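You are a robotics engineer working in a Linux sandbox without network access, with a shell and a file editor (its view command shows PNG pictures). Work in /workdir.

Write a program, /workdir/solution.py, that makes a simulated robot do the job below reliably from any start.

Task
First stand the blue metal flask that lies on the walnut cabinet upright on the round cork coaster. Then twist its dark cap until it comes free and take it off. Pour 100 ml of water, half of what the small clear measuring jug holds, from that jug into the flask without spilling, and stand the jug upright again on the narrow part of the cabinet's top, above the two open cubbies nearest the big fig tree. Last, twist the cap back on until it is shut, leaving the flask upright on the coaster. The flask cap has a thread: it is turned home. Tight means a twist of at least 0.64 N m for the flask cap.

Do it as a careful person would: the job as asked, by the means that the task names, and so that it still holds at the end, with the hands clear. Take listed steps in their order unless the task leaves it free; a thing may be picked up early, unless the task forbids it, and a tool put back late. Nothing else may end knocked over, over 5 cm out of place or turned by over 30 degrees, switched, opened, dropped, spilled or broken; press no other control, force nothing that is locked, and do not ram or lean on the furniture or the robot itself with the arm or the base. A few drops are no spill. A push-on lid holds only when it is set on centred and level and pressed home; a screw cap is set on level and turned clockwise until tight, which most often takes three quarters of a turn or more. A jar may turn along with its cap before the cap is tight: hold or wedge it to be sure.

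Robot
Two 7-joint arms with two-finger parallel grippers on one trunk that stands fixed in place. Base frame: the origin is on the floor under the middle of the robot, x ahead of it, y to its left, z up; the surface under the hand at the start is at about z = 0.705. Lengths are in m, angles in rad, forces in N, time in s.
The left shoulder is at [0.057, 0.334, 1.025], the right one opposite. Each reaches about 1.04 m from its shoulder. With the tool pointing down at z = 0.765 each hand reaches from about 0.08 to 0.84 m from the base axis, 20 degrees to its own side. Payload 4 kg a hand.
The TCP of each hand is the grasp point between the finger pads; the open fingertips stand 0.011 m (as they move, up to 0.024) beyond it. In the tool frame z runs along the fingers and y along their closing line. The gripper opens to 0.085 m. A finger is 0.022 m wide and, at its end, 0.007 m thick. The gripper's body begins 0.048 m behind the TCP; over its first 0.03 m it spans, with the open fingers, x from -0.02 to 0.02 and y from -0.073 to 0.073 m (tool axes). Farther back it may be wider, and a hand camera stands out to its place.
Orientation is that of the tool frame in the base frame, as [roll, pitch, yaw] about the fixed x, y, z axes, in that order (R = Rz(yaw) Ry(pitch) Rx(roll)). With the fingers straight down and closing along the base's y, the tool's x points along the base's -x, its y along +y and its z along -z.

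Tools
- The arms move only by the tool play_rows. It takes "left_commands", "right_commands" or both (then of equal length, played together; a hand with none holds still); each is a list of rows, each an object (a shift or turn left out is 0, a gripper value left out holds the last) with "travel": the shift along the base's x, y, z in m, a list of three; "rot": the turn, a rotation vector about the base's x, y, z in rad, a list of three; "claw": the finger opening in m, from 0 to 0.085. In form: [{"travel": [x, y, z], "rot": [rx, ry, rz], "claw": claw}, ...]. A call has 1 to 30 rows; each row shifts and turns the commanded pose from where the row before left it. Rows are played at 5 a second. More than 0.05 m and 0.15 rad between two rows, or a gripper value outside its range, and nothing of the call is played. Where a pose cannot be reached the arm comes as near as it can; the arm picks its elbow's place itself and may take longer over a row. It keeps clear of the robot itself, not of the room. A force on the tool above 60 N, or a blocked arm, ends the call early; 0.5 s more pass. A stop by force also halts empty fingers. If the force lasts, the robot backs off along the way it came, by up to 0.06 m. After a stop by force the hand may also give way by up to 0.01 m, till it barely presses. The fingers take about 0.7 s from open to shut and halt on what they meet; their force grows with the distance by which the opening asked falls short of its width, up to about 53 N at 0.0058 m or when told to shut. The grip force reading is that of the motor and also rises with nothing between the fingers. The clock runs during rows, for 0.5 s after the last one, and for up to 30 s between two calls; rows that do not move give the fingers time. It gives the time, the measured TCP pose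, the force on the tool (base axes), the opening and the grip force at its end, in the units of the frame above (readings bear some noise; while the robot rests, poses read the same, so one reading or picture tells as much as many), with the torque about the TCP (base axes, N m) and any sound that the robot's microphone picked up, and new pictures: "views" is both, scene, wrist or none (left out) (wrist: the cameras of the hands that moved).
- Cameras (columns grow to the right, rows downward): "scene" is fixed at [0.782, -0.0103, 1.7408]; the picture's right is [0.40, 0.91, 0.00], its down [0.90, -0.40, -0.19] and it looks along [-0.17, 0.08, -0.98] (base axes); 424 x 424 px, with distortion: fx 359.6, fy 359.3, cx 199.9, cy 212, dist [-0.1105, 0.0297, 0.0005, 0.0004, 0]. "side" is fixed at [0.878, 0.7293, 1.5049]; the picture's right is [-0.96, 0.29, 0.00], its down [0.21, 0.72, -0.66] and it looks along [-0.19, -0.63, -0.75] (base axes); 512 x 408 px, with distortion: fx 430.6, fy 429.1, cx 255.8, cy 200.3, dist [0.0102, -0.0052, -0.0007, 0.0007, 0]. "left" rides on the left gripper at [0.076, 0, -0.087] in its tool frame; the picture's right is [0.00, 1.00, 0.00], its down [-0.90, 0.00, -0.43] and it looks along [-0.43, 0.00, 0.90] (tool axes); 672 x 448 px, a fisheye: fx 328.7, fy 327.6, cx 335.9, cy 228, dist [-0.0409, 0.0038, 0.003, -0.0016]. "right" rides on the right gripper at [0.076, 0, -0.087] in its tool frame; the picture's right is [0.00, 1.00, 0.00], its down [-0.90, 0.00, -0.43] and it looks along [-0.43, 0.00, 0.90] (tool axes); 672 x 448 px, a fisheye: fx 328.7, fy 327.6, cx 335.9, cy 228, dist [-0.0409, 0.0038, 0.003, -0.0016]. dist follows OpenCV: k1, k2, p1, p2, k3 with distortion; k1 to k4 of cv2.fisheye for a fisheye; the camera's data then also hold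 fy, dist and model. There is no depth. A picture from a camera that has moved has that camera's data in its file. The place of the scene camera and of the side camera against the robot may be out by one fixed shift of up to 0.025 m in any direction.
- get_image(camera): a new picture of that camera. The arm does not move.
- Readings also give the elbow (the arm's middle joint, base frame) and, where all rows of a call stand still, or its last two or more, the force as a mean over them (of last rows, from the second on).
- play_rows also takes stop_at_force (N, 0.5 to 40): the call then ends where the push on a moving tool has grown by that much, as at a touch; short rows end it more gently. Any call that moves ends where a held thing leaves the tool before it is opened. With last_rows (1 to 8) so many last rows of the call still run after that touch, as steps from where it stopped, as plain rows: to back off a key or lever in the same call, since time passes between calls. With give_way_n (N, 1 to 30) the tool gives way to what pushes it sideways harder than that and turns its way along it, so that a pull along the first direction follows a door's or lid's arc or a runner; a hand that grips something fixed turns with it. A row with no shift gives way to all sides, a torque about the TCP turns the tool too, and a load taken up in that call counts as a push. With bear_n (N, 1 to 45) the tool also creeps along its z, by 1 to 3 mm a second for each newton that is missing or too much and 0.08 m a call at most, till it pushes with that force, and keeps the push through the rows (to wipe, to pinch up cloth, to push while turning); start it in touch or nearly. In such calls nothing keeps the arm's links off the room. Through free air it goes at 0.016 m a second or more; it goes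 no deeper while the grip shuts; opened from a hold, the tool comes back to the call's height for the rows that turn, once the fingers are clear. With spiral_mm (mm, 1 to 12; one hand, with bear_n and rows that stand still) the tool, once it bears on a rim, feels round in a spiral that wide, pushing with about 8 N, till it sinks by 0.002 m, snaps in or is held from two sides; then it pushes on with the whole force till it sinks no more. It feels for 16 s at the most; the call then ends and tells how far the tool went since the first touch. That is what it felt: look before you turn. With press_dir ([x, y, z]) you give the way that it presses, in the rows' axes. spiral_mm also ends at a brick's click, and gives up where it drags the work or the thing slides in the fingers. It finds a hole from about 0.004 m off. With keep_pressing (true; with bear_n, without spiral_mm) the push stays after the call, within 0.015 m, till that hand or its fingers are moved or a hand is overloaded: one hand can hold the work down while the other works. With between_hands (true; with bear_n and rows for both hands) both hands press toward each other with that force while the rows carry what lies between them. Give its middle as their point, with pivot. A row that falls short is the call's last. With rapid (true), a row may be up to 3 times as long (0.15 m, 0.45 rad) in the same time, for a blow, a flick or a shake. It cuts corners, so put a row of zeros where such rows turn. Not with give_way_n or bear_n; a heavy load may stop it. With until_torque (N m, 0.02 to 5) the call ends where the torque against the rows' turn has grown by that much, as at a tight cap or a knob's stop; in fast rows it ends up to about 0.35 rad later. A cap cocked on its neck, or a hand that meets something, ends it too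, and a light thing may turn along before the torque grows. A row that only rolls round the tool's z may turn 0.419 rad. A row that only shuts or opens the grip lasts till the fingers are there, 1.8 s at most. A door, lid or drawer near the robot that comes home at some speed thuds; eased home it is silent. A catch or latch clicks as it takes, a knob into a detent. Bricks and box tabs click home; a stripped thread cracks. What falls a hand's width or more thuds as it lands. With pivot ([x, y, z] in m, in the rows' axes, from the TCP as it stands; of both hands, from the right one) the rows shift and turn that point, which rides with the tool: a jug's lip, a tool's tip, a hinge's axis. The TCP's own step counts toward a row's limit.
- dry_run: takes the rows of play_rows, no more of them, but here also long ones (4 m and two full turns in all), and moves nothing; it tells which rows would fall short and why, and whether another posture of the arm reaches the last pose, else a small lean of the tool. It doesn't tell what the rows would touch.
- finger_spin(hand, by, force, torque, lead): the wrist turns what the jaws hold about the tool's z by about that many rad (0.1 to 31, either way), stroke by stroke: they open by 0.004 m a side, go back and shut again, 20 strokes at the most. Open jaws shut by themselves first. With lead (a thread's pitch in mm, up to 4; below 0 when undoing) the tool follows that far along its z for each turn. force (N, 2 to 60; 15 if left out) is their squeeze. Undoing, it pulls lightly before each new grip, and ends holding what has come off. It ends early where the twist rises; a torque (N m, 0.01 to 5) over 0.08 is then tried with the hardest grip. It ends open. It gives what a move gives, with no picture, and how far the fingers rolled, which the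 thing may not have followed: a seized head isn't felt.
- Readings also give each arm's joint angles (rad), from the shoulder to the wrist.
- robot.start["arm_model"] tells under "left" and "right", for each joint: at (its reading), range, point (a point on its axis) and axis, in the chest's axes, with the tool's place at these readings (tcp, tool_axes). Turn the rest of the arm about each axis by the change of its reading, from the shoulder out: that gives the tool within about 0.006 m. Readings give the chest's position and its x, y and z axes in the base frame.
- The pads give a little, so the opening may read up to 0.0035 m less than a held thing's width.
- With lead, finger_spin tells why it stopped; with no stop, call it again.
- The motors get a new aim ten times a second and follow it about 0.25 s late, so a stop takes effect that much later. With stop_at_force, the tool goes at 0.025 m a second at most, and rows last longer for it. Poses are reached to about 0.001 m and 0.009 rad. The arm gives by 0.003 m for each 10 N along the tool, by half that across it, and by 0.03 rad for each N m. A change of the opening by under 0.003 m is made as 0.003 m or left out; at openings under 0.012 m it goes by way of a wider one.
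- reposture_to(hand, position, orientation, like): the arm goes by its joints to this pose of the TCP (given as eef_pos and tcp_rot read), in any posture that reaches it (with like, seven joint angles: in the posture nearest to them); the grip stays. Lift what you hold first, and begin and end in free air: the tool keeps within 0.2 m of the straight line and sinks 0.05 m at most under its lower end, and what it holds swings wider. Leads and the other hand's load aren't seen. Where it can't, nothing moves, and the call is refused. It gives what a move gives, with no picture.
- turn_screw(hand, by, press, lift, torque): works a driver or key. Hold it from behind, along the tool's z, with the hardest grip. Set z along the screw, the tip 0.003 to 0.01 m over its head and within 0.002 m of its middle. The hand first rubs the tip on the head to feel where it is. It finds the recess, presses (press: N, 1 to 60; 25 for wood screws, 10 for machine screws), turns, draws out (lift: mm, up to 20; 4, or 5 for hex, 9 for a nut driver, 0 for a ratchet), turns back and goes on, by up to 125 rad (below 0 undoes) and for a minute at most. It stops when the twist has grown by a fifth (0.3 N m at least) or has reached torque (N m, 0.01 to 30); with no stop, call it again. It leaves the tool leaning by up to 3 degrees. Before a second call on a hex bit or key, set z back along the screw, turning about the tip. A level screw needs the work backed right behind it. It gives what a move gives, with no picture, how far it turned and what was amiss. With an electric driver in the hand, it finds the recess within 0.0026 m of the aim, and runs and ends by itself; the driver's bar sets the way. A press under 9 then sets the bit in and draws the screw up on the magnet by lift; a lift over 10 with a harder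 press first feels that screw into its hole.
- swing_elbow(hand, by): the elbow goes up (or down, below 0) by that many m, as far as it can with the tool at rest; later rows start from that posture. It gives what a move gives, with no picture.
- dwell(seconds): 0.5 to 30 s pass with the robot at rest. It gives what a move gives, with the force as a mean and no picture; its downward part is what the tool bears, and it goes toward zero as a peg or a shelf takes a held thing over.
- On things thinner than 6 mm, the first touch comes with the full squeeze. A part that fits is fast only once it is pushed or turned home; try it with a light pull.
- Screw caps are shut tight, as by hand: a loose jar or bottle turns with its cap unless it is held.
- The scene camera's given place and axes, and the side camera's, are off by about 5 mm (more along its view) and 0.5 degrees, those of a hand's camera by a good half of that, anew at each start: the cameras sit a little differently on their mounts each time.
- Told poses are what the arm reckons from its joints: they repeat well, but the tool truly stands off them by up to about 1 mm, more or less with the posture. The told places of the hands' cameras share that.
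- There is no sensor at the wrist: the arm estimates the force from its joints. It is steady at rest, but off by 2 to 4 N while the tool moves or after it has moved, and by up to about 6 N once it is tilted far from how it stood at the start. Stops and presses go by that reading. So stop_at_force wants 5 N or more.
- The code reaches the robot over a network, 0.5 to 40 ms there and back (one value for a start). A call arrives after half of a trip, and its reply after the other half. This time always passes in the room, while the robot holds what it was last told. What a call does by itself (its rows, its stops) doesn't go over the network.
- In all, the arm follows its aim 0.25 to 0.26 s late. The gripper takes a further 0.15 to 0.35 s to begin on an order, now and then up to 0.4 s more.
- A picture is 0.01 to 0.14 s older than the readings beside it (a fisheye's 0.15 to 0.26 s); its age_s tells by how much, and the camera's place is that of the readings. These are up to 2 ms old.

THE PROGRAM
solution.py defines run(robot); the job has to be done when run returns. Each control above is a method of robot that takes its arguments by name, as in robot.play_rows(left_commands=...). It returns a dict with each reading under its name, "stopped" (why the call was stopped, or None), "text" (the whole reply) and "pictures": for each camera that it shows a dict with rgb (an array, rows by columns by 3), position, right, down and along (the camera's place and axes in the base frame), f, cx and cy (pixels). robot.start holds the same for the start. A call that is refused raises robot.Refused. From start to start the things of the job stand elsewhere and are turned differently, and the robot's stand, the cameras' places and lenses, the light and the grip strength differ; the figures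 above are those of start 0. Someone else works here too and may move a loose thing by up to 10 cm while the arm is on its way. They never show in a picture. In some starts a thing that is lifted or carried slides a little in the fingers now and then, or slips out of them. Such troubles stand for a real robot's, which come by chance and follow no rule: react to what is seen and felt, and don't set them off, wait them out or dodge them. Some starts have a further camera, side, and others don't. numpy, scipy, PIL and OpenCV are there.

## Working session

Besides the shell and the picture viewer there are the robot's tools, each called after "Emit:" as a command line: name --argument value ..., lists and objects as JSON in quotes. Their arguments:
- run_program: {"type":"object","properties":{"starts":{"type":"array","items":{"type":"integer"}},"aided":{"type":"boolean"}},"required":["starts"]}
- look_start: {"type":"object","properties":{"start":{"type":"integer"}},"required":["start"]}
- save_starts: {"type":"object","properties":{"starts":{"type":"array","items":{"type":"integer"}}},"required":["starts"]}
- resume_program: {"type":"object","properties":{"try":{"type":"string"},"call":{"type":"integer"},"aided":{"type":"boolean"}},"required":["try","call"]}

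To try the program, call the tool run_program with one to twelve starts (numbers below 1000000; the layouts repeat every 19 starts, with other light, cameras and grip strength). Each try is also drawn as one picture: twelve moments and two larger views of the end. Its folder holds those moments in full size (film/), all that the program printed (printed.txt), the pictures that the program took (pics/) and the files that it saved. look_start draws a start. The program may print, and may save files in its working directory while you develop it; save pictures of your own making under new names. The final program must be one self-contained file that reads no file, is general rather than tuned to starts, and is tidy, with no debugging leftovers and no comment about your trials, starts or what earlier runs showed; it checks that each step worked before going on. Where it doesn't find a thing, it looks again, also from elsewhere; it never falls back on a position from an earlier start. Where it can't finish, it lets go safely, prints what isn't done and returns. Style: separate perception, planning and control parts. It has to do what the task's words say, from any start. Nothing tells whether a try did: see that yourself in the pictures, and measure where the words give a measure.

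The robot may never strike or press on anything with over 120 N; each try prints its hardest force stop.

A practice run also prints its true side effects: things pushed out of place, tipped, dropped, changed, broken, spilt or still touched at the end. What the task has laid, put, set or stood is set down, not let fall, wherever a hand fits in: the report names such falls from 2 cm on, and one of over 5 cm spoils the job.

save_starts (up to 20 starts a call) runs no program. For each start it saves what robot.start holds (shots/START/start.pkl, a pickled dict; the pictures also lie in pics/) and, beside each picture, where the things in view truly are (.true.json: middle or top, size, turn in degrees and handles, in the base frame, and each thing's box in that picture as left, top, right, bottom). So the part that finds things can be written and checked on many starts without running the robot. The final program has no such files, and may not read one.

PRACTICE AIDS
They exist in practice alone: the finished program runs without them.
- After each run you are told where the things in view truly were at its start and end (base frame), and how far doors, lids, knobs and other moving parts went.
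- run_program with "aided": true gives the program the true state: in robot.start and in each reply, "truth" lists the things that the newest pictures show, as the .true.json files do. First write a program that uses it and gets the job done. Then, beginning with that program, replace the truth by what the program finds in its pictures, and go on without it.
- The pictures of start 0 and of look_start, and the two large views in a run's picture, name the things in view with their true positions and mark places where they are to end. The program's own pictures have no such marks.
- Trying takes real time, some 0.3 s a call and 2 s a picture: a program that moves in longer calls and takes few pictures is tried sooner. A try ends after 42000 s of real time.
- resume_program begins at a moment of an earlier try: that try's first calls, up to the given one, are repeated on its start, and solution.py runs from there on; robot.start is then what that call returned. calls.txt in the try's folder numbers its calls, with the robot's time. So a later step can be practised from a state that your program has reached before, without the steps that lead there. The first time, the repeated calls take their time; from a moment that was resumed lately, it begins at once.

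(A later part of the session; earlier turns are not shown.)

Emit:
run_program --starts '[24,56,43]' --aided true

```text
start 24: the program ran to its end; ended at 124 s after 59 calls; force stops 0; side effects: none; picture: runs/014_start24/film.png
truly, at the start (base frame, m): vacuum flask middle [0.813, 0.182, 0.738], turned 96.0 degrees; coaster middle [0.864, 0.033, 0.708], turned 110.0 degrees; measuring jug middle [0.803, -0.155, 0.777], turned 75.0 degrees; narrow walnut top top [0.86, 0.169, 0.705], turned -90.0 degrees; flask cap middle [0.714, 0.173, 0.738], turned 96.0 degrees
truly, at the end (base frame, m): vacuum flask middle [0.813, 0.182, 0.738], turned 96.0 degrees; coaster middle [0.864, 0.033, 0.708], turned 110.0 degrees; measuring jug middle [0.8, -0.158, 0.777], turned 74.0 degrees; narrow walnut top top [0.86, 0.169, 0.705], turned -90.0 degrees; flask cap middle [0.714, 0.173, 0.738], turned 96.0 degrees
1.33, 2.59, 0.3, -2.33] | lag[0, -1, 2]
PROBE empty 0.86 tg 26.1 lever 0.84 out lag 1.1 F 1.2; up lag 1.6 F 1.0 in 1.9 s
  #47 t104.2 play r n6 [0.8389, 0.0325, 0.982] o0.0319 F[-1.4, -3.2, 1.6] M[0.5, 0.13, -0.14] q[0.16, 0.96, -0.52, 1.36, 2.7, 0.41, -2.34] | lag[-1, -1, 0]
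  #48 t105.5 play r n4 [0.8657, 0.0452, 0.9831] o0.0319 F[-1.7, -3.6, 2.1] M[0.59, 0.14, -0.2] q[0.21, 1.0, -0.47, 1.23, 2.63, 0.33, -2.29] | lag[-1, -1, 1]
  #49 t107.2 play r n6 [0.8658, 0.0448, 1.0331] o0.0319 F[-2.2, -1.4, 0.0] M[0.48, 0.11, -0.47] q[0.28, 0.91, -0.32, 1.2, 2.53, 0.21, -2.32] | lag[-1, -1, 1]
PROBE empty 0.89 tg 27.5 lever 0.88 out lag 1.0 F 2.1; up lag 1.0 F 0.0 in 1.7 s
  #50 t109.0 play r n6 [0.8664, 0.0448, 0.9827] o0.0319 F[0.2, -2.4, -0.6] M[0.44, 0.03, -0.2] q[0.21, 1.0, -0.46, 1.23, 2.64, 0.33, -2.32] | lag[0, -1, 1]
  #51 t110.3 play r n4 [0.8932, 0.0577, 0.9833] o0.0319 F[-2.8, -2.8, 1.5] M[0.42, 0.3, -0.12] q[0.27, 1.05, -0.38, 1.08, 2.55, 0.24, -2.27] | lag[-1, -1, 1]
  #52 t112.2 play r n6 [0.8934, 0.0584, 1.0333] o0.0319 F[-1.8, -3.2, 0.9] M[0.59, 0.08, -0.06] q[0.34, 0.96, -0.21, 1.04, 2.36, 0.12, -2.22] | lag[0, 0, 1]
PROBE empty 0.92 tg 28.9 lever 0.92 out lag 1.2 F 1.5; up lag 1.2 F 0.9 in 1.9 s
  #53 t113.9 play r n6 [0.8933, 0.0576, 0.9827] o0.0319 F[-0.7, -2.0, 0.7] M[0.43, 0.09, -0.27] q[0.27, 1.05, -0.37, 1.08, 2.56, 0.24, -2.28] | lag[-1, -1, 1]
  #54 t115.3 play r n4 [0.9204, 0.0705, 0.9828] o0.0319 F[-1.8, -3.6, 1.0] M[0.39, 0.0, -0.16] q[0.35, 1.1, -0.22, 0.91, 2.42, 0.11, -2.25] | lag[-1, -1, 1]
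  #55 t117.1 play r n6 [0.9206, 0.0696, 1.0339] o0.0319 F[-2.3, -2.8, 2.1] M[0.41, 0.23, -0.34] q[0.44, 1.03, 0.04, 0.87, 2.25, -0.03, -2.28] | lag[0, -2, 2]
PROBE empty 0.95 tg 30.2 lever 0.95 out lag 0.7 F 1.0; up lag 1.8 F 2.1 in 1.8 s
  #56 t119.0 play r n6 [0.9202, 0.0699, 0.9833] o0.0319 F[-2.0, -1.4, 1.0] M[0.31, 0.1, -0.31] q[0.34, 1.1, -0.25, 0.91, 2.36, 0.12, -2.17] | lag[-1, -2, 1]
  #57 t120.3 play r n4 [0.9477, 0.0833, 0.9832] o0.0319 F[-1.1, -3.0, 1.6] M[0.41, 0.16, -0.14] q[0.47, 1.18, 0.12, 0.7, 2.16, -0.07, -2.26] | lag[0, -1, 1]
  #58 t122.0 play r n6 [0.9474, 0.0829, 1.0331] o0.0319 F[-1.0, -3.7, 0.7] M[0.51, 0.13, -0.2] q[0.53, 1.14, 0.35, 0.66, 2.18, -0.2, -2.48] | lag[-1, -1, 1]
PROBE empty 0.98 tg 31.4 lever 0.97 out lag 1.1 F 1.6; up lag 1.0 F 0.7 in 1.7 s
  #59 t123.8 play r n6 [0.9483, 0.0818, 0.9833] o0.0319 F[-0.8, -3.1, 0.0] M[0.58, 0.16, -0.09] q[0.47, 1.18, 0.12, 0.7, 2.15, -0.07, -2.25] | lag[0, -2, 1]
real 154 s

start 56: the program ran to its end; ended at 114 s after 56 calls; force stops 0; side effects: none; picture: runs/014_start56/film.png
truly, at the start (base frame, m): vacuum flask middle [0.813, 0.082, 0.738], turned 96.0 degrees; coaster middle [0.757, -0.046, 0.708], turned 74.0 degrees; measuring jug middle [0.814, -0.266, 0.777], turned -105.0 degrees; narrow walnut top top [0.86, 0.068, 0.705], turned -90.0 degrees; flask cap middle [0.714, 0.072, 0.738], turned 96.0 degrees
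truly, at the end (base frame, m): vacuum flask middle [0.813, 0.082, 0.738], turned 96.0 degrees; coaster middle [0.757, -0.046, 0.708], turned 74.0 degrees; measuring jug middle [0.819, -0.268, 0.777], turned -106.0 degrees; narrow walnut top top [0.86, 0.068, 0.705], turned -90.0 degrees; flask cap middle [0.714, 0.072, 0.738], turned 96.0 degrees
0.82, 0.12, 1.34, 0.18, -0.25, -0.26] | lag[1, -1, 4]
PROBE empty 0.86 tg 26.4 lever 0.86 out lag 2.8 F -1.2; up lag 3.5 F -1.5 in 1.8 s
  #44 t95.0 play r n6 [0.84, 0.0331, 0.985] o0.0315 F[5.4, 3.0, 2.1] M[-0.39, 0.59, -0.22] q[0.53, 0.89, 0.18, 1.38, 0.17, -0.36, -0.28] | lag[1, 0, 3]
  #45 t96.3 play r n4 [0.8677, 0.0453, 0.9851] o0.0315 F[3.2, 2.3, 0.6] M[-0.32, 0.35, -0.16] q[0.51, 0.95, 0.15, 1.24, 0.19, -0.28, -0.29] | lag[1, -1, 3]
  #46 t98.1 play r n6 [0.8671, 0.0455, 1.0353] o0.0321 F[4.1, 3.0, -1.2] M[-0.1, 0.27, -0.3] q[0.48, 0.88, 0.1, 1.2, 0.22, -0.17, -0.29] | lag[1, -1, 3]
PROBE empty 0.89 tg 27.7 lever 0.89 out lag 3.0 F 0.6; up lag 3.2 F -1.2 in 1.8 s
  #47 t99.8 play r n6 [0.8671, 0.046, 0.9854] o0.0315 F[4.7, 4.3, 1.2] M[-0.45, 0.66, -0.33] q[0.51, 0.95, 0.15, 1.24, 0.18, -0.28, -0.28] | lag[1, 0, 3]
  #48 t101.2 play r n4 [0.8944, 0.0577, 0.9852] o0.0321 F[2.3, 3.2, -1.7] M[-0.29, 0.14, -0.3] q[0.48, 1.01, 0.11, 1.09, 0.21, -0.19, -0.29] | lag[1, -1, 3]
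  #49 t102.9 play r n6 [0.8944, 0.058, 1.0353] o0.0321 F[3.2, 3.9, -0.4] M[-0.26, 0.42, -0.49] q[0.46, 0.95, 0.06, 1.05, 0.24, -0.09, -0.28] | lag[1, -1, 3]
PROBE empty 0.92 tg 28.9 lever 0.92 out lag 3.1 F -1.7; up lag 3.2 F -0.4 in 1.7 s
  #50 t104.6 play r n6 [0.8942, 0.0582, 0.9845] o0.0321 F[5.2, 4.0, 0.3] M[-0.31, 0.43, -0.35] q[0.48, 1.01, 0.11, 1.09, 0.2, -0.19, -0.28] | lag[0, -1, 2]
  #51 t106.0 play r n4 [0.9215, 0.0702, 0.9851] o0.0315 F[2.9, 3.0, -1.1] M[-0.39, 0.18, -0.37] q[0.46, 1.09, 0.06, 0.92, 0.23, -0.09, -0.27] | lag[1, -1, 3]
  #52 t107.7 play r n6 [0.9212, 0.0707, 1.0352] o0.0315 F[3.5, 3.5, -1.9] M[-0.2, 0.07, -0.46] q[0.44, 1.03, 0.0, 0.87, 0.25, 0.01, -0.25] | lag[0, -1, 3]
PROBE empty 0.95 tg 30.2 lever 0.95 out lag 3.0 F -1.1; up lag 3.1 F -1.9 in 1.7 s
  #53 t109.4 play r n6 [0.9214, 0.0708, 0.9852] o0.0315 F[4.0, 5.4, 1.0] M[-0.48, 0.6, -0.44] q[0.46, 1.09, 0.06, 0.92, 0.22, -0.09, -0.27] | lag[0, -1, 3]
  #54 t110.8 play r n4 [0.9488, 0.0828, 0.9854] o0.0315 F[4.4, 4.2, -0.5] M[-0.26, 0.42, -0.41] q[0.43, 1.18, -0.02, 0.7, 0.26, 0.04, -0.24] | lag[1, -1, 3]
  #55 t112.5 play r n6 [0.9489, 0.0836, 1.035] o0.0321 F[5.3, 4.9, -1.8] M[-0.33, 0.23, -0.53] q[0.41, 1.14, -0.08, 0.64, 0.26, 0.14, -0.2] | lag[1, -1, 3]
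PROBE empty 0.98 tg 31.5 lever 0.98 out lag 3.3 F -0.5; up lag 2.9 F -1.8 in 1.7 s
  #56 t114.2 play r n6 [0.9488, 0.0838, 0.9847] o0.0321 F[3.7, 4.3, 0.2] M[-0.34, 0.5, -0.26] q[0.43, 1.18, -0.01, 0.7, 0.25, 0.03, -0.23] | lag[1, 0, 3]
real 149 s

start 43: the program ran to its end; ended at 126 s after 59 calls; force stops 0; side effects: none; picture: runs/014_start43/film.png
truly, at the start (base frame, m): vacuum flask middle [0.813, 0.182, 0.738], turned 96.0 degrees; coaster middle [0.864, 0.033, 0.708], turned 110.0 degrees; measuring jug middle [0.803, -0.155, 0.777], turned 75.0 degrees; narrow walnut top top [0.86, 0.168, 0.705], turned -90.0 degrees; flask cap middle [0.714, 0.172, 0.738], turned 96.0 degrees
truly, at the end (base frame, m): vacuum flask middle [0.813, 0.182, 0.738], turned 96.0 degrees; coaster middle [0.864, 0.033, 0.708], turned 110.0 degrees; measuring jug middle [0.801, -0.158, 0.777], turned 74.0 degrees; narrow walnut top top [0.86, 0.168, 0.705], turned -90.0 degrees; flask cap middle [0.714, 0.172, 0.738], turned 96.0 degrees
 q[0.21, 0.87, -0.44, 1.33, 2.57, 0.31, -2.3] | lag[-1, 0, 0]
PROBE empty 0.86 tg 26.1 lever 0.84 out lag -0.4 F 0.0; up lag 0.2 F 1.4 in 1.7 s
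  #47 t105.6 play r n6 [0.8387, 0.0347, 0.9832] o0.0320 F[0.9, 4.5, 1.0] M[-0.14, 0.32, -0.6] q[0.18, 0.96, -0.5, 1.36, 2.7, 0.41, -2.37] | lag[-1, 1, 1]
  #48 t106.9 play r n4 [0.8657, 0.0468, 0.9818] o0.0320 F[1.0, 4.6, 1.5] M[-0.24, 0.49, -0.58] q[0.22, 1.0, -0.45, 1.22, 2.64, 0.33, -2.32] | lag[-1, 0, 0]
  #49 t108.6 play r n6 [0.8662, 0.0475, 1.0324] o0.0320 F[0.1, 3.3, 2.5] M[-0.09, 0.55, -0.44] q[0.27, 0.92, -0.35, 1.19, 2.48, 0.22, -2.25] | lag[0, 1, 0]
PROBE empty 0.89 tg 27.6 lever 0.88 out lag -0.3 F 1.5; up lag 0.3 F 2.5 in 1.7 s
  #50 t110.3 play r n6 [0.8664, 0.0473, 0.982] o0.0320 F[-0.4, 4.7, 0.9] M[-0.11, 0.3, -0.53] q[0.22, 1.0, -0.44, 1.22, 2.64, 0.33, -2.33] | lag[0, 1, 0]
  #51 t112.4 play r n4 [0.8939, 0.0587, 0.9819] o0.0320 F[1.8, 2.9, 1.7] M[-0.21, 0.48, -0.34] q[0.28, 1.05, -0.36, 1.07, 2.56, 0.23, -2.28] | lag[0, 0, 0]
  #52 t114.1 play r n6 [0.8934, 0.059, 1.0325] o0.0320 F[0.1, 4.0, 2.5] M[-0.11, 0.58, -0.6] q[0.35, 0.96, -0.2, 1.04, 2.38, 0.11, -2.23] | lag[0, 0, 0]
PROBE empty 0.92 tg 28.9 lever 0.92 out lag -0.2 F 1.7; up lag 0.4 F 2.5 in 1.7 s
  #53 t115.8 play r n6 [0.8931, 0.0589, 0.9815] o0.0320 F[1.0, 2.9, 0.2] M[-0.11, 0.31, -0.32] q[0.28, 1.05, -0.36, 1.08, 2.57, 0.23, -2.29] | lag[-1, 0, -1]
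  #54 t117.1 play r n4 [0.9204, 0.0718, 0.9817] o0.0320 F[0.3, 3.8, 0.7] M[-0.2, 0.48, -0.57] q[0.36, 1.1, -0.21, 0.9, 2.43, 0.11, -2.26] | lag[0, 0, 0]
  #55 t118.8 play r n6 [0.9204, 0.0719, 1.0315] o0.0320 F[0.3, 4.6, 0.6] M[-0.16, 0.25, -0.65] q[0.45, 1.03, 0.04, 0.87, 2.26, -0.03, -2.29] | lag[0, 0, -1]
PROBE empty 0.95 tg 30.2 lever 0.95 out lag -0.4 F 0.7; up lag -0.6 F 0.6 in 1.7 s
  #56 t120.5 play r n6 [0.92, 0.0715, 0.9819] o0.0320 F[1.4, 3.1, 1.5] M[-0.12, 0.53, -0.33] q[0.35, 1.1, -0.24, 0.91, 2.37, 0.12, -2.18] | lag[-1, 0, 0]
  #57 t121.9 play r n4 [0.9474, 0.084, 0.9821] o0.0320 F[-0.6, 4.6, 0.8] M[-0.2, 0.3, -0.73] q[0.47, 1.18, 0.12, 0.7, 2.17, -0.06, -2.27] | lag[-1, 0, 0]
  #58 t123.6 play r n6 [0.9479, 0.0843, 1.0327] o0.0320 F[-1.5, 5.3, 1.2] M[-0.16, 0.28, -0.83] q[0.54, 1.14, 0.39, 0.65, 2.14, -0.22, -2.46] | lag[0, 0, 1]
PROBE empty 0.98 tg 31.4 lever 0.97 out lag 0.0 F 0.8; up lag 0.6 F 1.2 in 1.7 s
  #59 t126.1 play r n6 [0.9474, 0.0854, 0.9829] o0.0320 F[0.2, 5.6, 1.0] M[-0.23, 0.39, -0.74] q[0.48, 1.18, 0.15, 0.7, 2.1, -0.08, -2.22] | lag[-1, 1, 1]
real 157 s
```

```bash
cd /workdir && grep -h PROBE runs/014_start24/printed.txt; echo; grep -h PROBE runs/014_start56/printed.txt; echo; grep -h PROBE runs/014_start43/printed.txt
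```

```text
PROBE jug 0.75 tg 21.1 lever 0.68 out lag -0.5 F -2.8; up lag 0.1 F -2.9 in 1.7 s
PROBE jug 0.82 tg 24.3 lever 0.78 out lag -0.3 F -2.9; up lag 0.0 F -3.1 in 1.7 s
PROBE jug 0.86 tg 26.2 lever 0.84 out lag -0.4 F -2.8; up lag -0.2 F -4.2 in 1.9 s
PROBE jug 0.89 tg 27.6 lever 0.88 out lag -0.3 F -4.4; up lag -0.1 F -4.0 in 1.9 s
PROBE jug 0.92 tg 28.9 lever 0.92 out lag -0.5 F -2.9; up lag -0.3 F -1.1 in 2.0 s
PROBE jug 0.95 tg 30.3 lever 0.95 out lag -0.4 F -2.5; up lag -0.4 F -1.2 in 3.9 s
PROBE jug 0.98 tg 31.7 lever 0.97 out lag -1.7 F -2.6; up lag -51.1 F -3.9 in 2.2 s
PROBE empty 0.75 tg 21.3 lever 0.71 out lag 2.0 F 2.8; up lag 1.0 F 2.4 in 1.8 s
PROBE empty 0.82 tg 24.3 lever 0.78 out lag 0.2 F 2.8; up lag 1.8 F -0.7 in 1.7 s
PROBE empty 0.86 tg 26.1 lever 0.84 out lag 1.1 F 1.2; up lag 1.6 F 1.0 in 1.9 s
PROBE empty 0.89 tg 27.5 lever 0.88 out lag 1.0 F 2.1; up lag 1.0 F 0.0 in 1.7 s
PROBE empty 0.92 tg 28.9 lever 0.92 out lag 1.2 F 1.5; up lag 1.2 F 0.9 in 1.9 s
PROBE empty 0.95 tg 30.2 lever 0.95 out lag 0.7 F 1.0; up lag 1.8 F 2.1 in 1.8 s
PROBE empty 0.98 tg 31.4 lever 0.97 out lag 1.1 F 1.6; up lag 1.0 F 0.7 in 1.7 s

PROBE jug 0.75 tg 21.9 lever 0.75 out lag -0.1 F -3.3; up lag -0.2 F -5.8 in 1.7 s
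PROBE jug 0.82 tg 24.8 lever 0.82 out lag -0.5 F -2.9; up lag -0.2 F -4.7 in 1.8 s
PROBE jug 0.86 tg 26.5 lever 0.86 out lag -0.8 F -3.8; up lag -0.2 F -4.5 in 1.8 s
PROBE jug 0.89 tg 27.7 lever 0.89 out lag -0.4 F -4.4; up lag 0.2 F -5.3 in 1.7 s
PROBE jug 0.92 tg 29.0 lever 0.92 out lag -0.4 F -4.4; up lag -0.3 F -4.5 in 1.7 s
PROBE jug 0.95 tg 30.2 lever 0.95 out lag -1.0 F -3.2; up lag -0.1 F -5.9 in 1.7 s
PROBE jug 0.98 tg 31.9 lever 0.98 out lag -2.2 F -3.9; up lag -67.6 F -3.6 in 2.3 s
PROBE empty 0.75 tg 21.8 lever 0.74 out lag 2.7 F -0.3; up lag 3.9 F -3.0 in 1.7 s
PROBE empty 0.82 tg 24.7 lever 0.82 out lag 3.0 F -2.0; up lag 4.3 F -1.8 in 1.7 s
PROBE empty 0.86 tg 26.4 lever 0.86 out lag 2.8 F -1.2; up lag 3.5 F -1.5 in 1.8 s
PROBE empty 0.89 tg 27.7 lever 0.89 out lag 3.0 F 0.6; up lag 3.2 F -1.2 in 1.8 s
PROBE empty 0.92 tg 28.9 lever 0.92 out lag 3.1 F -1.7; up lag 3.2 F -0.4 in 1.7 s
PROBE empty 0.95 tg 30.2 lever 0.95 out lag 3.0 F -1.1; up lag 3.1 F -1.9 in 1.7 s
PROBE empty 0.98 tg 31.5 lever 0.98 out lag 3.3 F -0.5; up lag 2.9 F -1.8 in 1.7 s

PROBE jug 0.75 tg 21.1 lever 0.68 out lag -0.1 F -2.1; up lag 0.2 F -2.9 in 1.7 s
PROBE jug 0.82 tg 24.2 lever 0.78 out lag -0.1 F -3.2; up lag 0.5 F -2.3 in 1.7 s
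PROBE jug 0.86 tg 26.1 lever 0.83 out lag 0.2 F -2.5; up lag -0.5 F -3.0 in 2.4 s
PROBE jug 0.89 tg 27.5 lever 0.88 out lag 0.7 F -2.6; up lag 0.6 F -3.2 in 1.7 s
PROBE jug 0.92 tg 28.9 lever 0.92 out lag -0.2 F -1.6; up lag -0.8 F -3.1 in 2.5 s
PROBE jug 0.95 tg 30.2 lever 0.95 out lag 0.7 F -2.0; up lag 0.5 F -3.2 in 1.9 s
PROBE jug 0.98 tg 31.6 lever 0.97 out lag -1.5 F -2.8; up lag -51.6 F -2.2 in 2.2 s
PROBE empty 0.75 tg 21.4 lever 0.71 out lag -0.5 F 1.7; up lag 0.1 F 1.6 in 1.7 s
PROBE empty 0.82 tg 24.3 lever 0.79 out lag -0.3 F 1.6; up lag -0.1 F 1.7 in 1.7 s
PROBE empty 0.86 tg 26.1 lever 0.84 out lag -0.4 F 0.0; up lag 0.2 F 1.4 in 1.7 s
PROBE empty 0.89 tg 27.6 lever 0.88 out lag -0.3 F 1.5; up lag 0.3 F 2.5 in 1.7 s
PROBE empty 0.92 tg 28.9 lever 0.92 out lag -0.2 F 1.7; up lag 0.4 F 2.5 in 1.7 s
PROBE empty 0.95 tg 30.2 lever 0.95 out lag -0.4 F 0.7; up lag -0.6 F 0.6 in 1.7 s
PROBE empty 0.98 tg 31.4 lever 0.97 out lag 0.0 F 0.8; up lag 0.6 F 1.2 in 1.7 s
```

```bash
cd /workdir
python3 - <<'P'
import cv2,numpy as np
ims=[]
for f in ['runs/012_start21/pics/003_right.png','runs/012_start21/pics/000_left.png','runs/013_start53/pics/000_right.png','runs/013_start50/pics/000_left.png']:
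    im=cv2.imread(f)[265:448,30:642]; im=(255*(im/255.)**0.5).astype(np.uint8); ims.append(cv2.resize(im,None,fx=2.3,fy=2.3,interpolation=cv2.INTER_CUBIC))
cv2.imwrite('v/a.png',np.vstack(ims))
P
```

```text
(no output)
```

View /workdir/v/a.png

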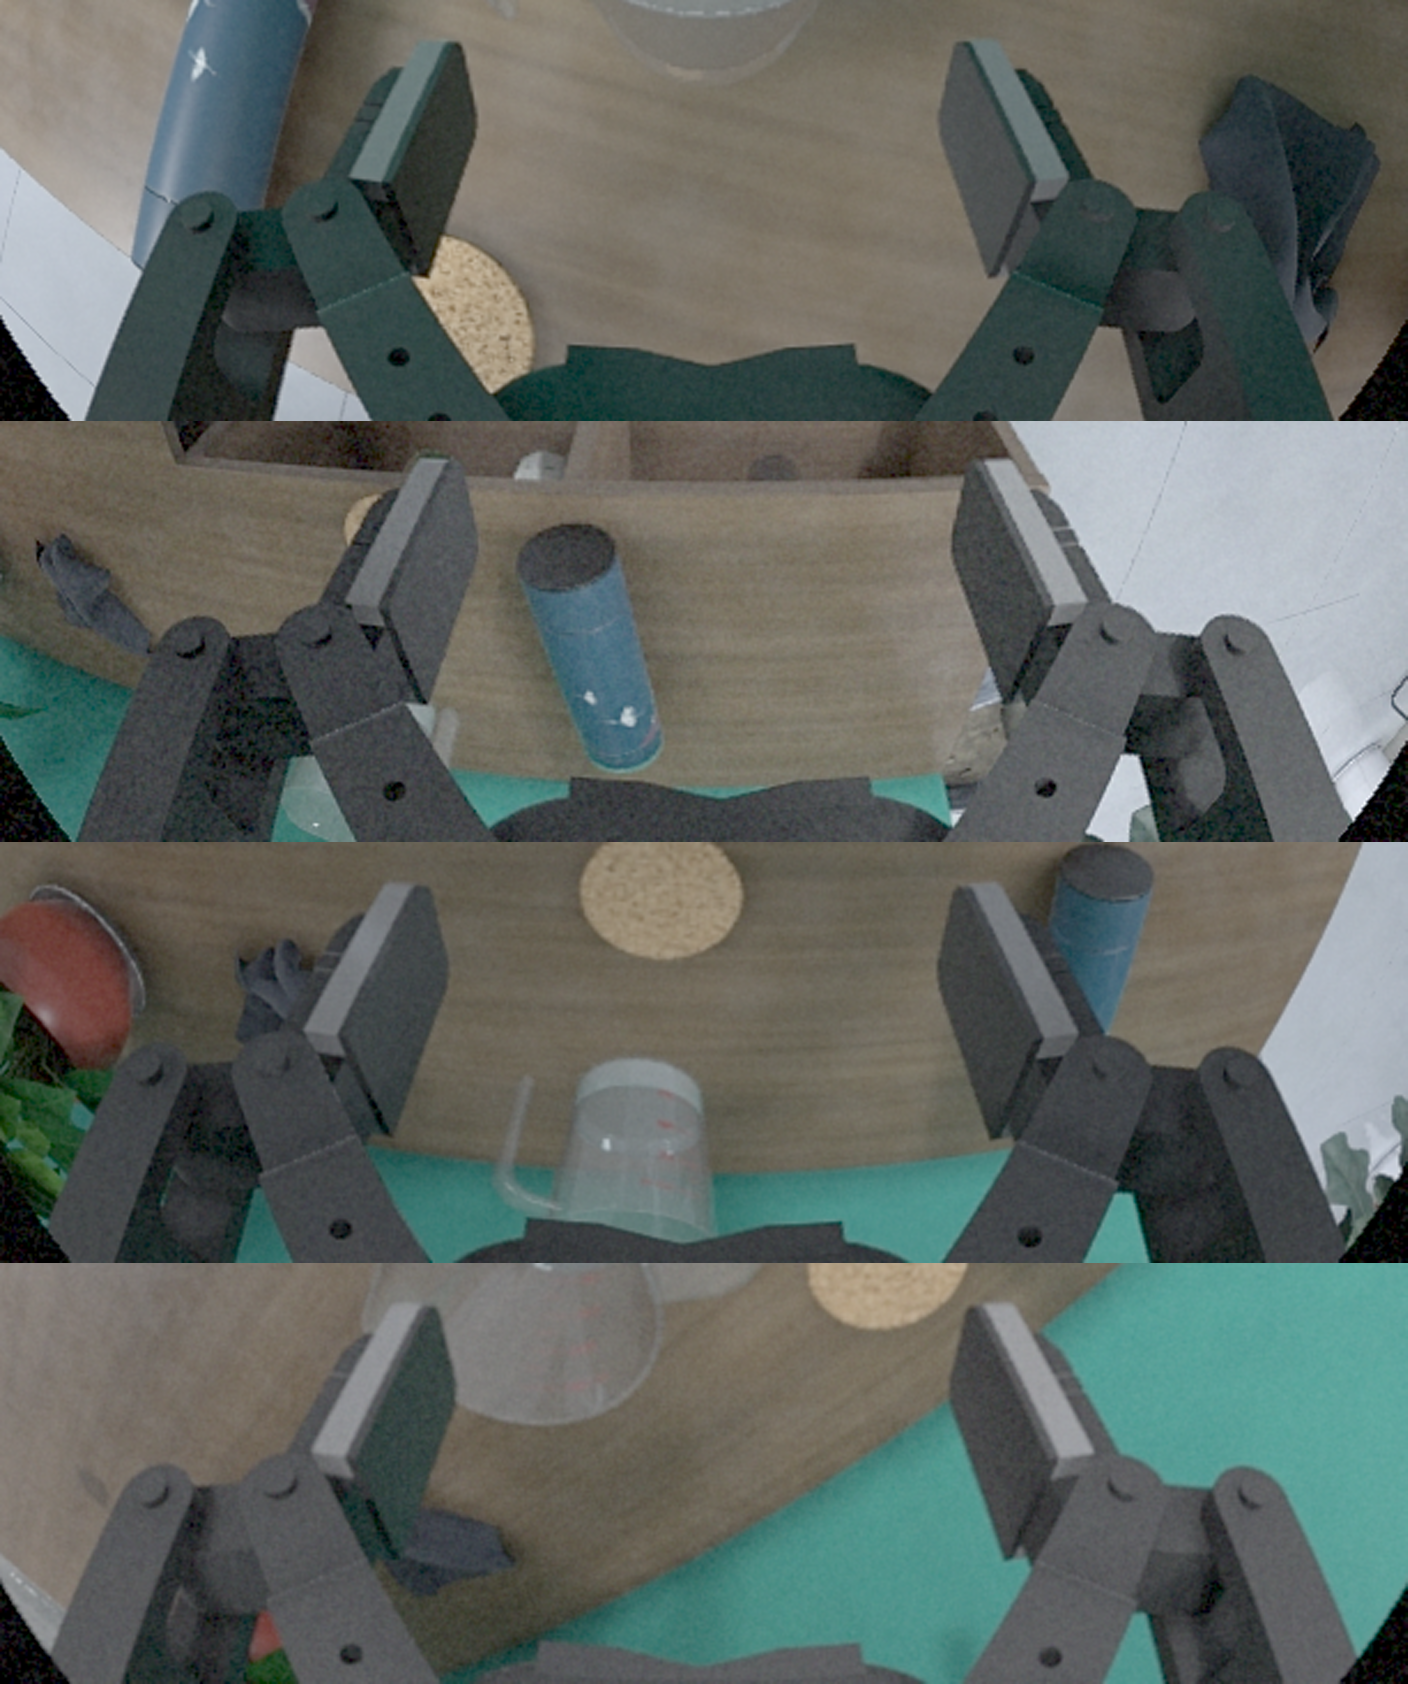

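```bash
cd /workdir && ls && wc -l src/* dev/* && cat src/00_head.py src/10_geometry.py
```

```text
__pycache__
build.sh
crop.py
dev
lst.py
mont.py
pics
runs
shots
solution.py
src
start0
tile.py
v
   13 src/00_head.py
  186 src/10_geometry.py
  267 src/30_plan.py
  269 src/35_moves.py
  135 src/40_control.py
  406 src/50_job.py
   66 dev/aided.py
   48 dev/cam.py
   10 dev/data.py
   25 dev/e1.py
   26 dev/e2.py
   20 dev/e3.py
   13 dev/e4.py
   28 dev/e5.py
   25 dev/e6.py
    3 dev/ed.py
   39 dev/ex.py
   34 dev/kin.py
   48 dev/lib0.py
   65 dev/mock.py
    6 dev/mocks.sh
   40 dev/study.py
   18 dev/torque.py
   21 dev/why.py
 1811 total
"""Stand the flask on the coaster, open it, pour 100 ml from the jug into it, put the jug away, shut the flask.

Parts: measures and geometry, perception, planning, control, and the job itself.
"""
import copy
import itertools

import cv2
import numpy as np
from scipy import ndimage
from scipy.optimize import brentq, least_squares
from scipy.spatial.transform import Rotation

# ----------------------------------------------------------------------------------------------
# Measures of the things (m) and geometry
# ----------------------------------------------------------------------------------------------

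HANDS = ("left", "right")
UP = np.array([0.0, 0.0, 1.0])
TOP_Z = 0.705
FULL_OPEN = 0.085

COASTER_R, COASTER_H = 0.050, 0.006
FLASK_R, FLASK_H = 0.033, 0.2215
SHOULDER_H, MOUTH_H, NECK_R = 0.180, 0.203, 0.028
CAP_H = 0.041

# Jug frame: origin in the middle of its foot, x toward the spout, z up.
JUG_H, JUG_FOOT_R, JUG_RIM_R = 0.145, 0.046, 0.058
JUG_LIP = np.array([0.071, 0.0, JUG_H])
HANDLE_X = -0.095

rad = np.radians

# The hand's camera in the tool frame.
CAMERA_AT, CAMERA_DIP = np.array([0.076, 0.0, -0.087]), rad(25.5)
CAMERA_ALONG = np.array([-np.sin(CAMERA_DIP), 0.0, np.cos(CAMERA_DIP)])


def other(hand):
    return HANDS[1 - HANDS.index(hand)]


def unit(v):
    return np.asarray(v, float) / np.linalg.norm(v, axis=-1, keepdims=True)


def level(yaw):
    """Horizontal unit vector with this bearing."""
    return np.array([np.cos(yaw), np.sin(yaw), 0.0])


def bearing(v):
    return float(np.arctan2(v[1], v[0]))


def wrap(angle):
    return (angle + np.pi) % (2 * np.pi) - np.pi


def turn(x=0.0, y=0.0, z=0.0):
    return Rotation.from_rotvec([x, y, z]).as_matrix()


def pose(p=(0.0, 0.0, 0.0), R=np.eye(3)):
    T = np.eye(4)
    T[:3, :3], T[:3, 3] = R, p
    return T


def inverse(T):
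    return pose(-T[:3, :3].T @ T[:3, 3], T[:3, :3].T)


def apply(T, points):
    """Points (n, 3) or one point under one pose or a stack of poses."""
    points = np.asarray(points, float)
    moved = points @ np.swapaxes(T[..., :3, :3], -1, -2)
    return moved + (T[..., :3, 3] if points.ndim == 1 else T[..., None, :3, 3])


def shifted(T, shift):
    return pose(T[:3, 3] + shift, T[:3, :3])


def backed(T, distance):
    """A tool pose drawn back along its fingers."""
    return shifted(T, -distance * T[:3, 2])


def facing(yaw, pitch, roll=0.0):
    """Tool axes with the fingers at this bearing and dip; without roll the camera is on top."""
    return turn(z=yaw) @ turn(y=pitch) @ np.array([[0.0, 0, 1], [0, -1, 0], [1, 0, 0]]) @ turn(z=roll)


def rotation_between(A, B):
    return Rotation.from_matrix(B[:3, :3] @ A[:3, :3].T).as_rotvec()


def gap(A, B):
    """Distance and angle between two poses."""
    return np.linalg.norm(B[:3, 3] - A[:3, 3]), np.linalg.norm(rotation_between(A, B))


def between(A, B, fractions):
    fractions = np.asarray(fractions, float)[:, None]
    out = np.tile(np.eye(4), (len(fractions), 1, 1))
    out[:, :3, :3] = Rotation.from_rotvec(fractions * rotation_between(A, B)).as_matrix() @ A[:3, :3]
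    out[:, :3, 3] = A[:3, 3] + fractions * (B[:3, 3] - A[:3, 3])
    return out


def densify(keys, step, swing):
    """Poses through the keys, the first included, no further apart than step and swing."""
    out = [keys[0][None]]
    for A, B in zip(keys, keys[1:]):
        distance, angle = gap(A, B)
        n = max(1, int(np.ceil(max(distance / step, angle / swing))))
        out.append(between(A, B, np.arange(1, n + 1) / n))
    return np.concatenate(out)


def sweep(A, B, long_way=False):
    """Keys from A to B on which the fingers swing the short way while the tool rolls about them."""
    axis = np.cross(A[:3, 2], B[:3, 2])
    swing = axis / max(np.linalg.norm(axis), 1e-9) * np.arctan2(np.linalg.norm(axis), A[:3, 2] @ B[:3, 2])
    roll = bearing((turn(*swing) @ A[:3, :3]).T @ B[:3, 0])
    roll -= long_way * np.copysign(2 * np.pi, roll)
    return [pose(A[:3, 3] + f * (B[:3, 3] - A[:3, 3]), turn(*f * swing) @ A[:3, :3] @ turn(z=f * roll))
            for f in np.linspace(0, 1, 7)]


def standing(foot, yaw=0.0):
    return pose(foot, turn(z=yaw))


def at_height(T, z):
    return shifted(T, (z - T[2, 3]) * UP)


def lean(T):
    return float(np.arccos(np.clip(T[2, 2], -1, 1)))


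def ring(radius, z, angles):
    angles = np.asarray(angles, float)
    return np.stack([radius * np.cos(angles), radius * np.sin(angles), z + 0 * angles], -1)


def around(n):
    return np.arange(n) * 2 * np.pi / n


def jug_radius(z):
    return JUG_FOOT_R + (JUG_RIM_R - JUG_FOOT_R) * z / JUG_H




class Cabinet:
    """The L-shaped top: origin in the middle of its narrow part, back toward the wall, left along the wall."""

    HALF_DEPTH, HALF_LENGTH, WING_DEPTH, WING_USED = 0.187, 0.33, 0.79, 0.30

    def __init__(self, origin, back, clutter=()):
        self.origin, self.back, self.left = origin, back, np.cross(UP, back)
        far_corner = self.point(-0.03, -self.HALF_LENGTH - self.WING_USED - 0.25)
        self.clutter = np.array([(*far_corner[:2], 0.23, TOP_Z + 0.5), (0.0, 0.0, 0.15, 2.0), *clutter])

    def point(self, back, left):
        return self.origin + np.multiply.outer(back, self.back) + np.multiply.outer(left, self.left)

    def margin(self, points, narrow_only=False):
        """How far points lie inside the outline of the top's part that is in use."""
        u, v = (points - self.origin) @ self.back, (points - self.origin) @ self.left
        end = self.HALF_LENGTH + (0 if narrow_only else self.WING_USED)
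        strip = np.minimum(self.HALF_DEPTH - np.abs(u), np.minimum(self.HALF_LENGTH - v, v + end))
        if narrow_only:
            return strip
        wing = np.min([self.HALF_DEPTH - u, u - self.HALF_DEPTH + self.WING_DEPTH, -self.HALF_LENGTH - v, v + end], 0)
        return np.maximum(strip, wing)

    def spots(self, margin, narrow_only=False, step=0.05):
        grid = self.point(*np.meshgrid(np.arange(-0.6, 0.2, step), np.arange(-0.7, 0.35, step))).reshape(-1, 3)
        return grid[self.margin(grid, narrow_only) >= margin]


class World:
    """Where the things are. A thing that is in a hand, or left out of a plan, is None."""

    def __init__(self, cabinet):
        self.cabinet = cabinet
        self.coaster = self.flask = self.cap = self.jug = None
        self.capped = True

    def but(self, **changes):
        changed = copy.copy(self)
        changed.__dict__.update(changes)
        return changed
```

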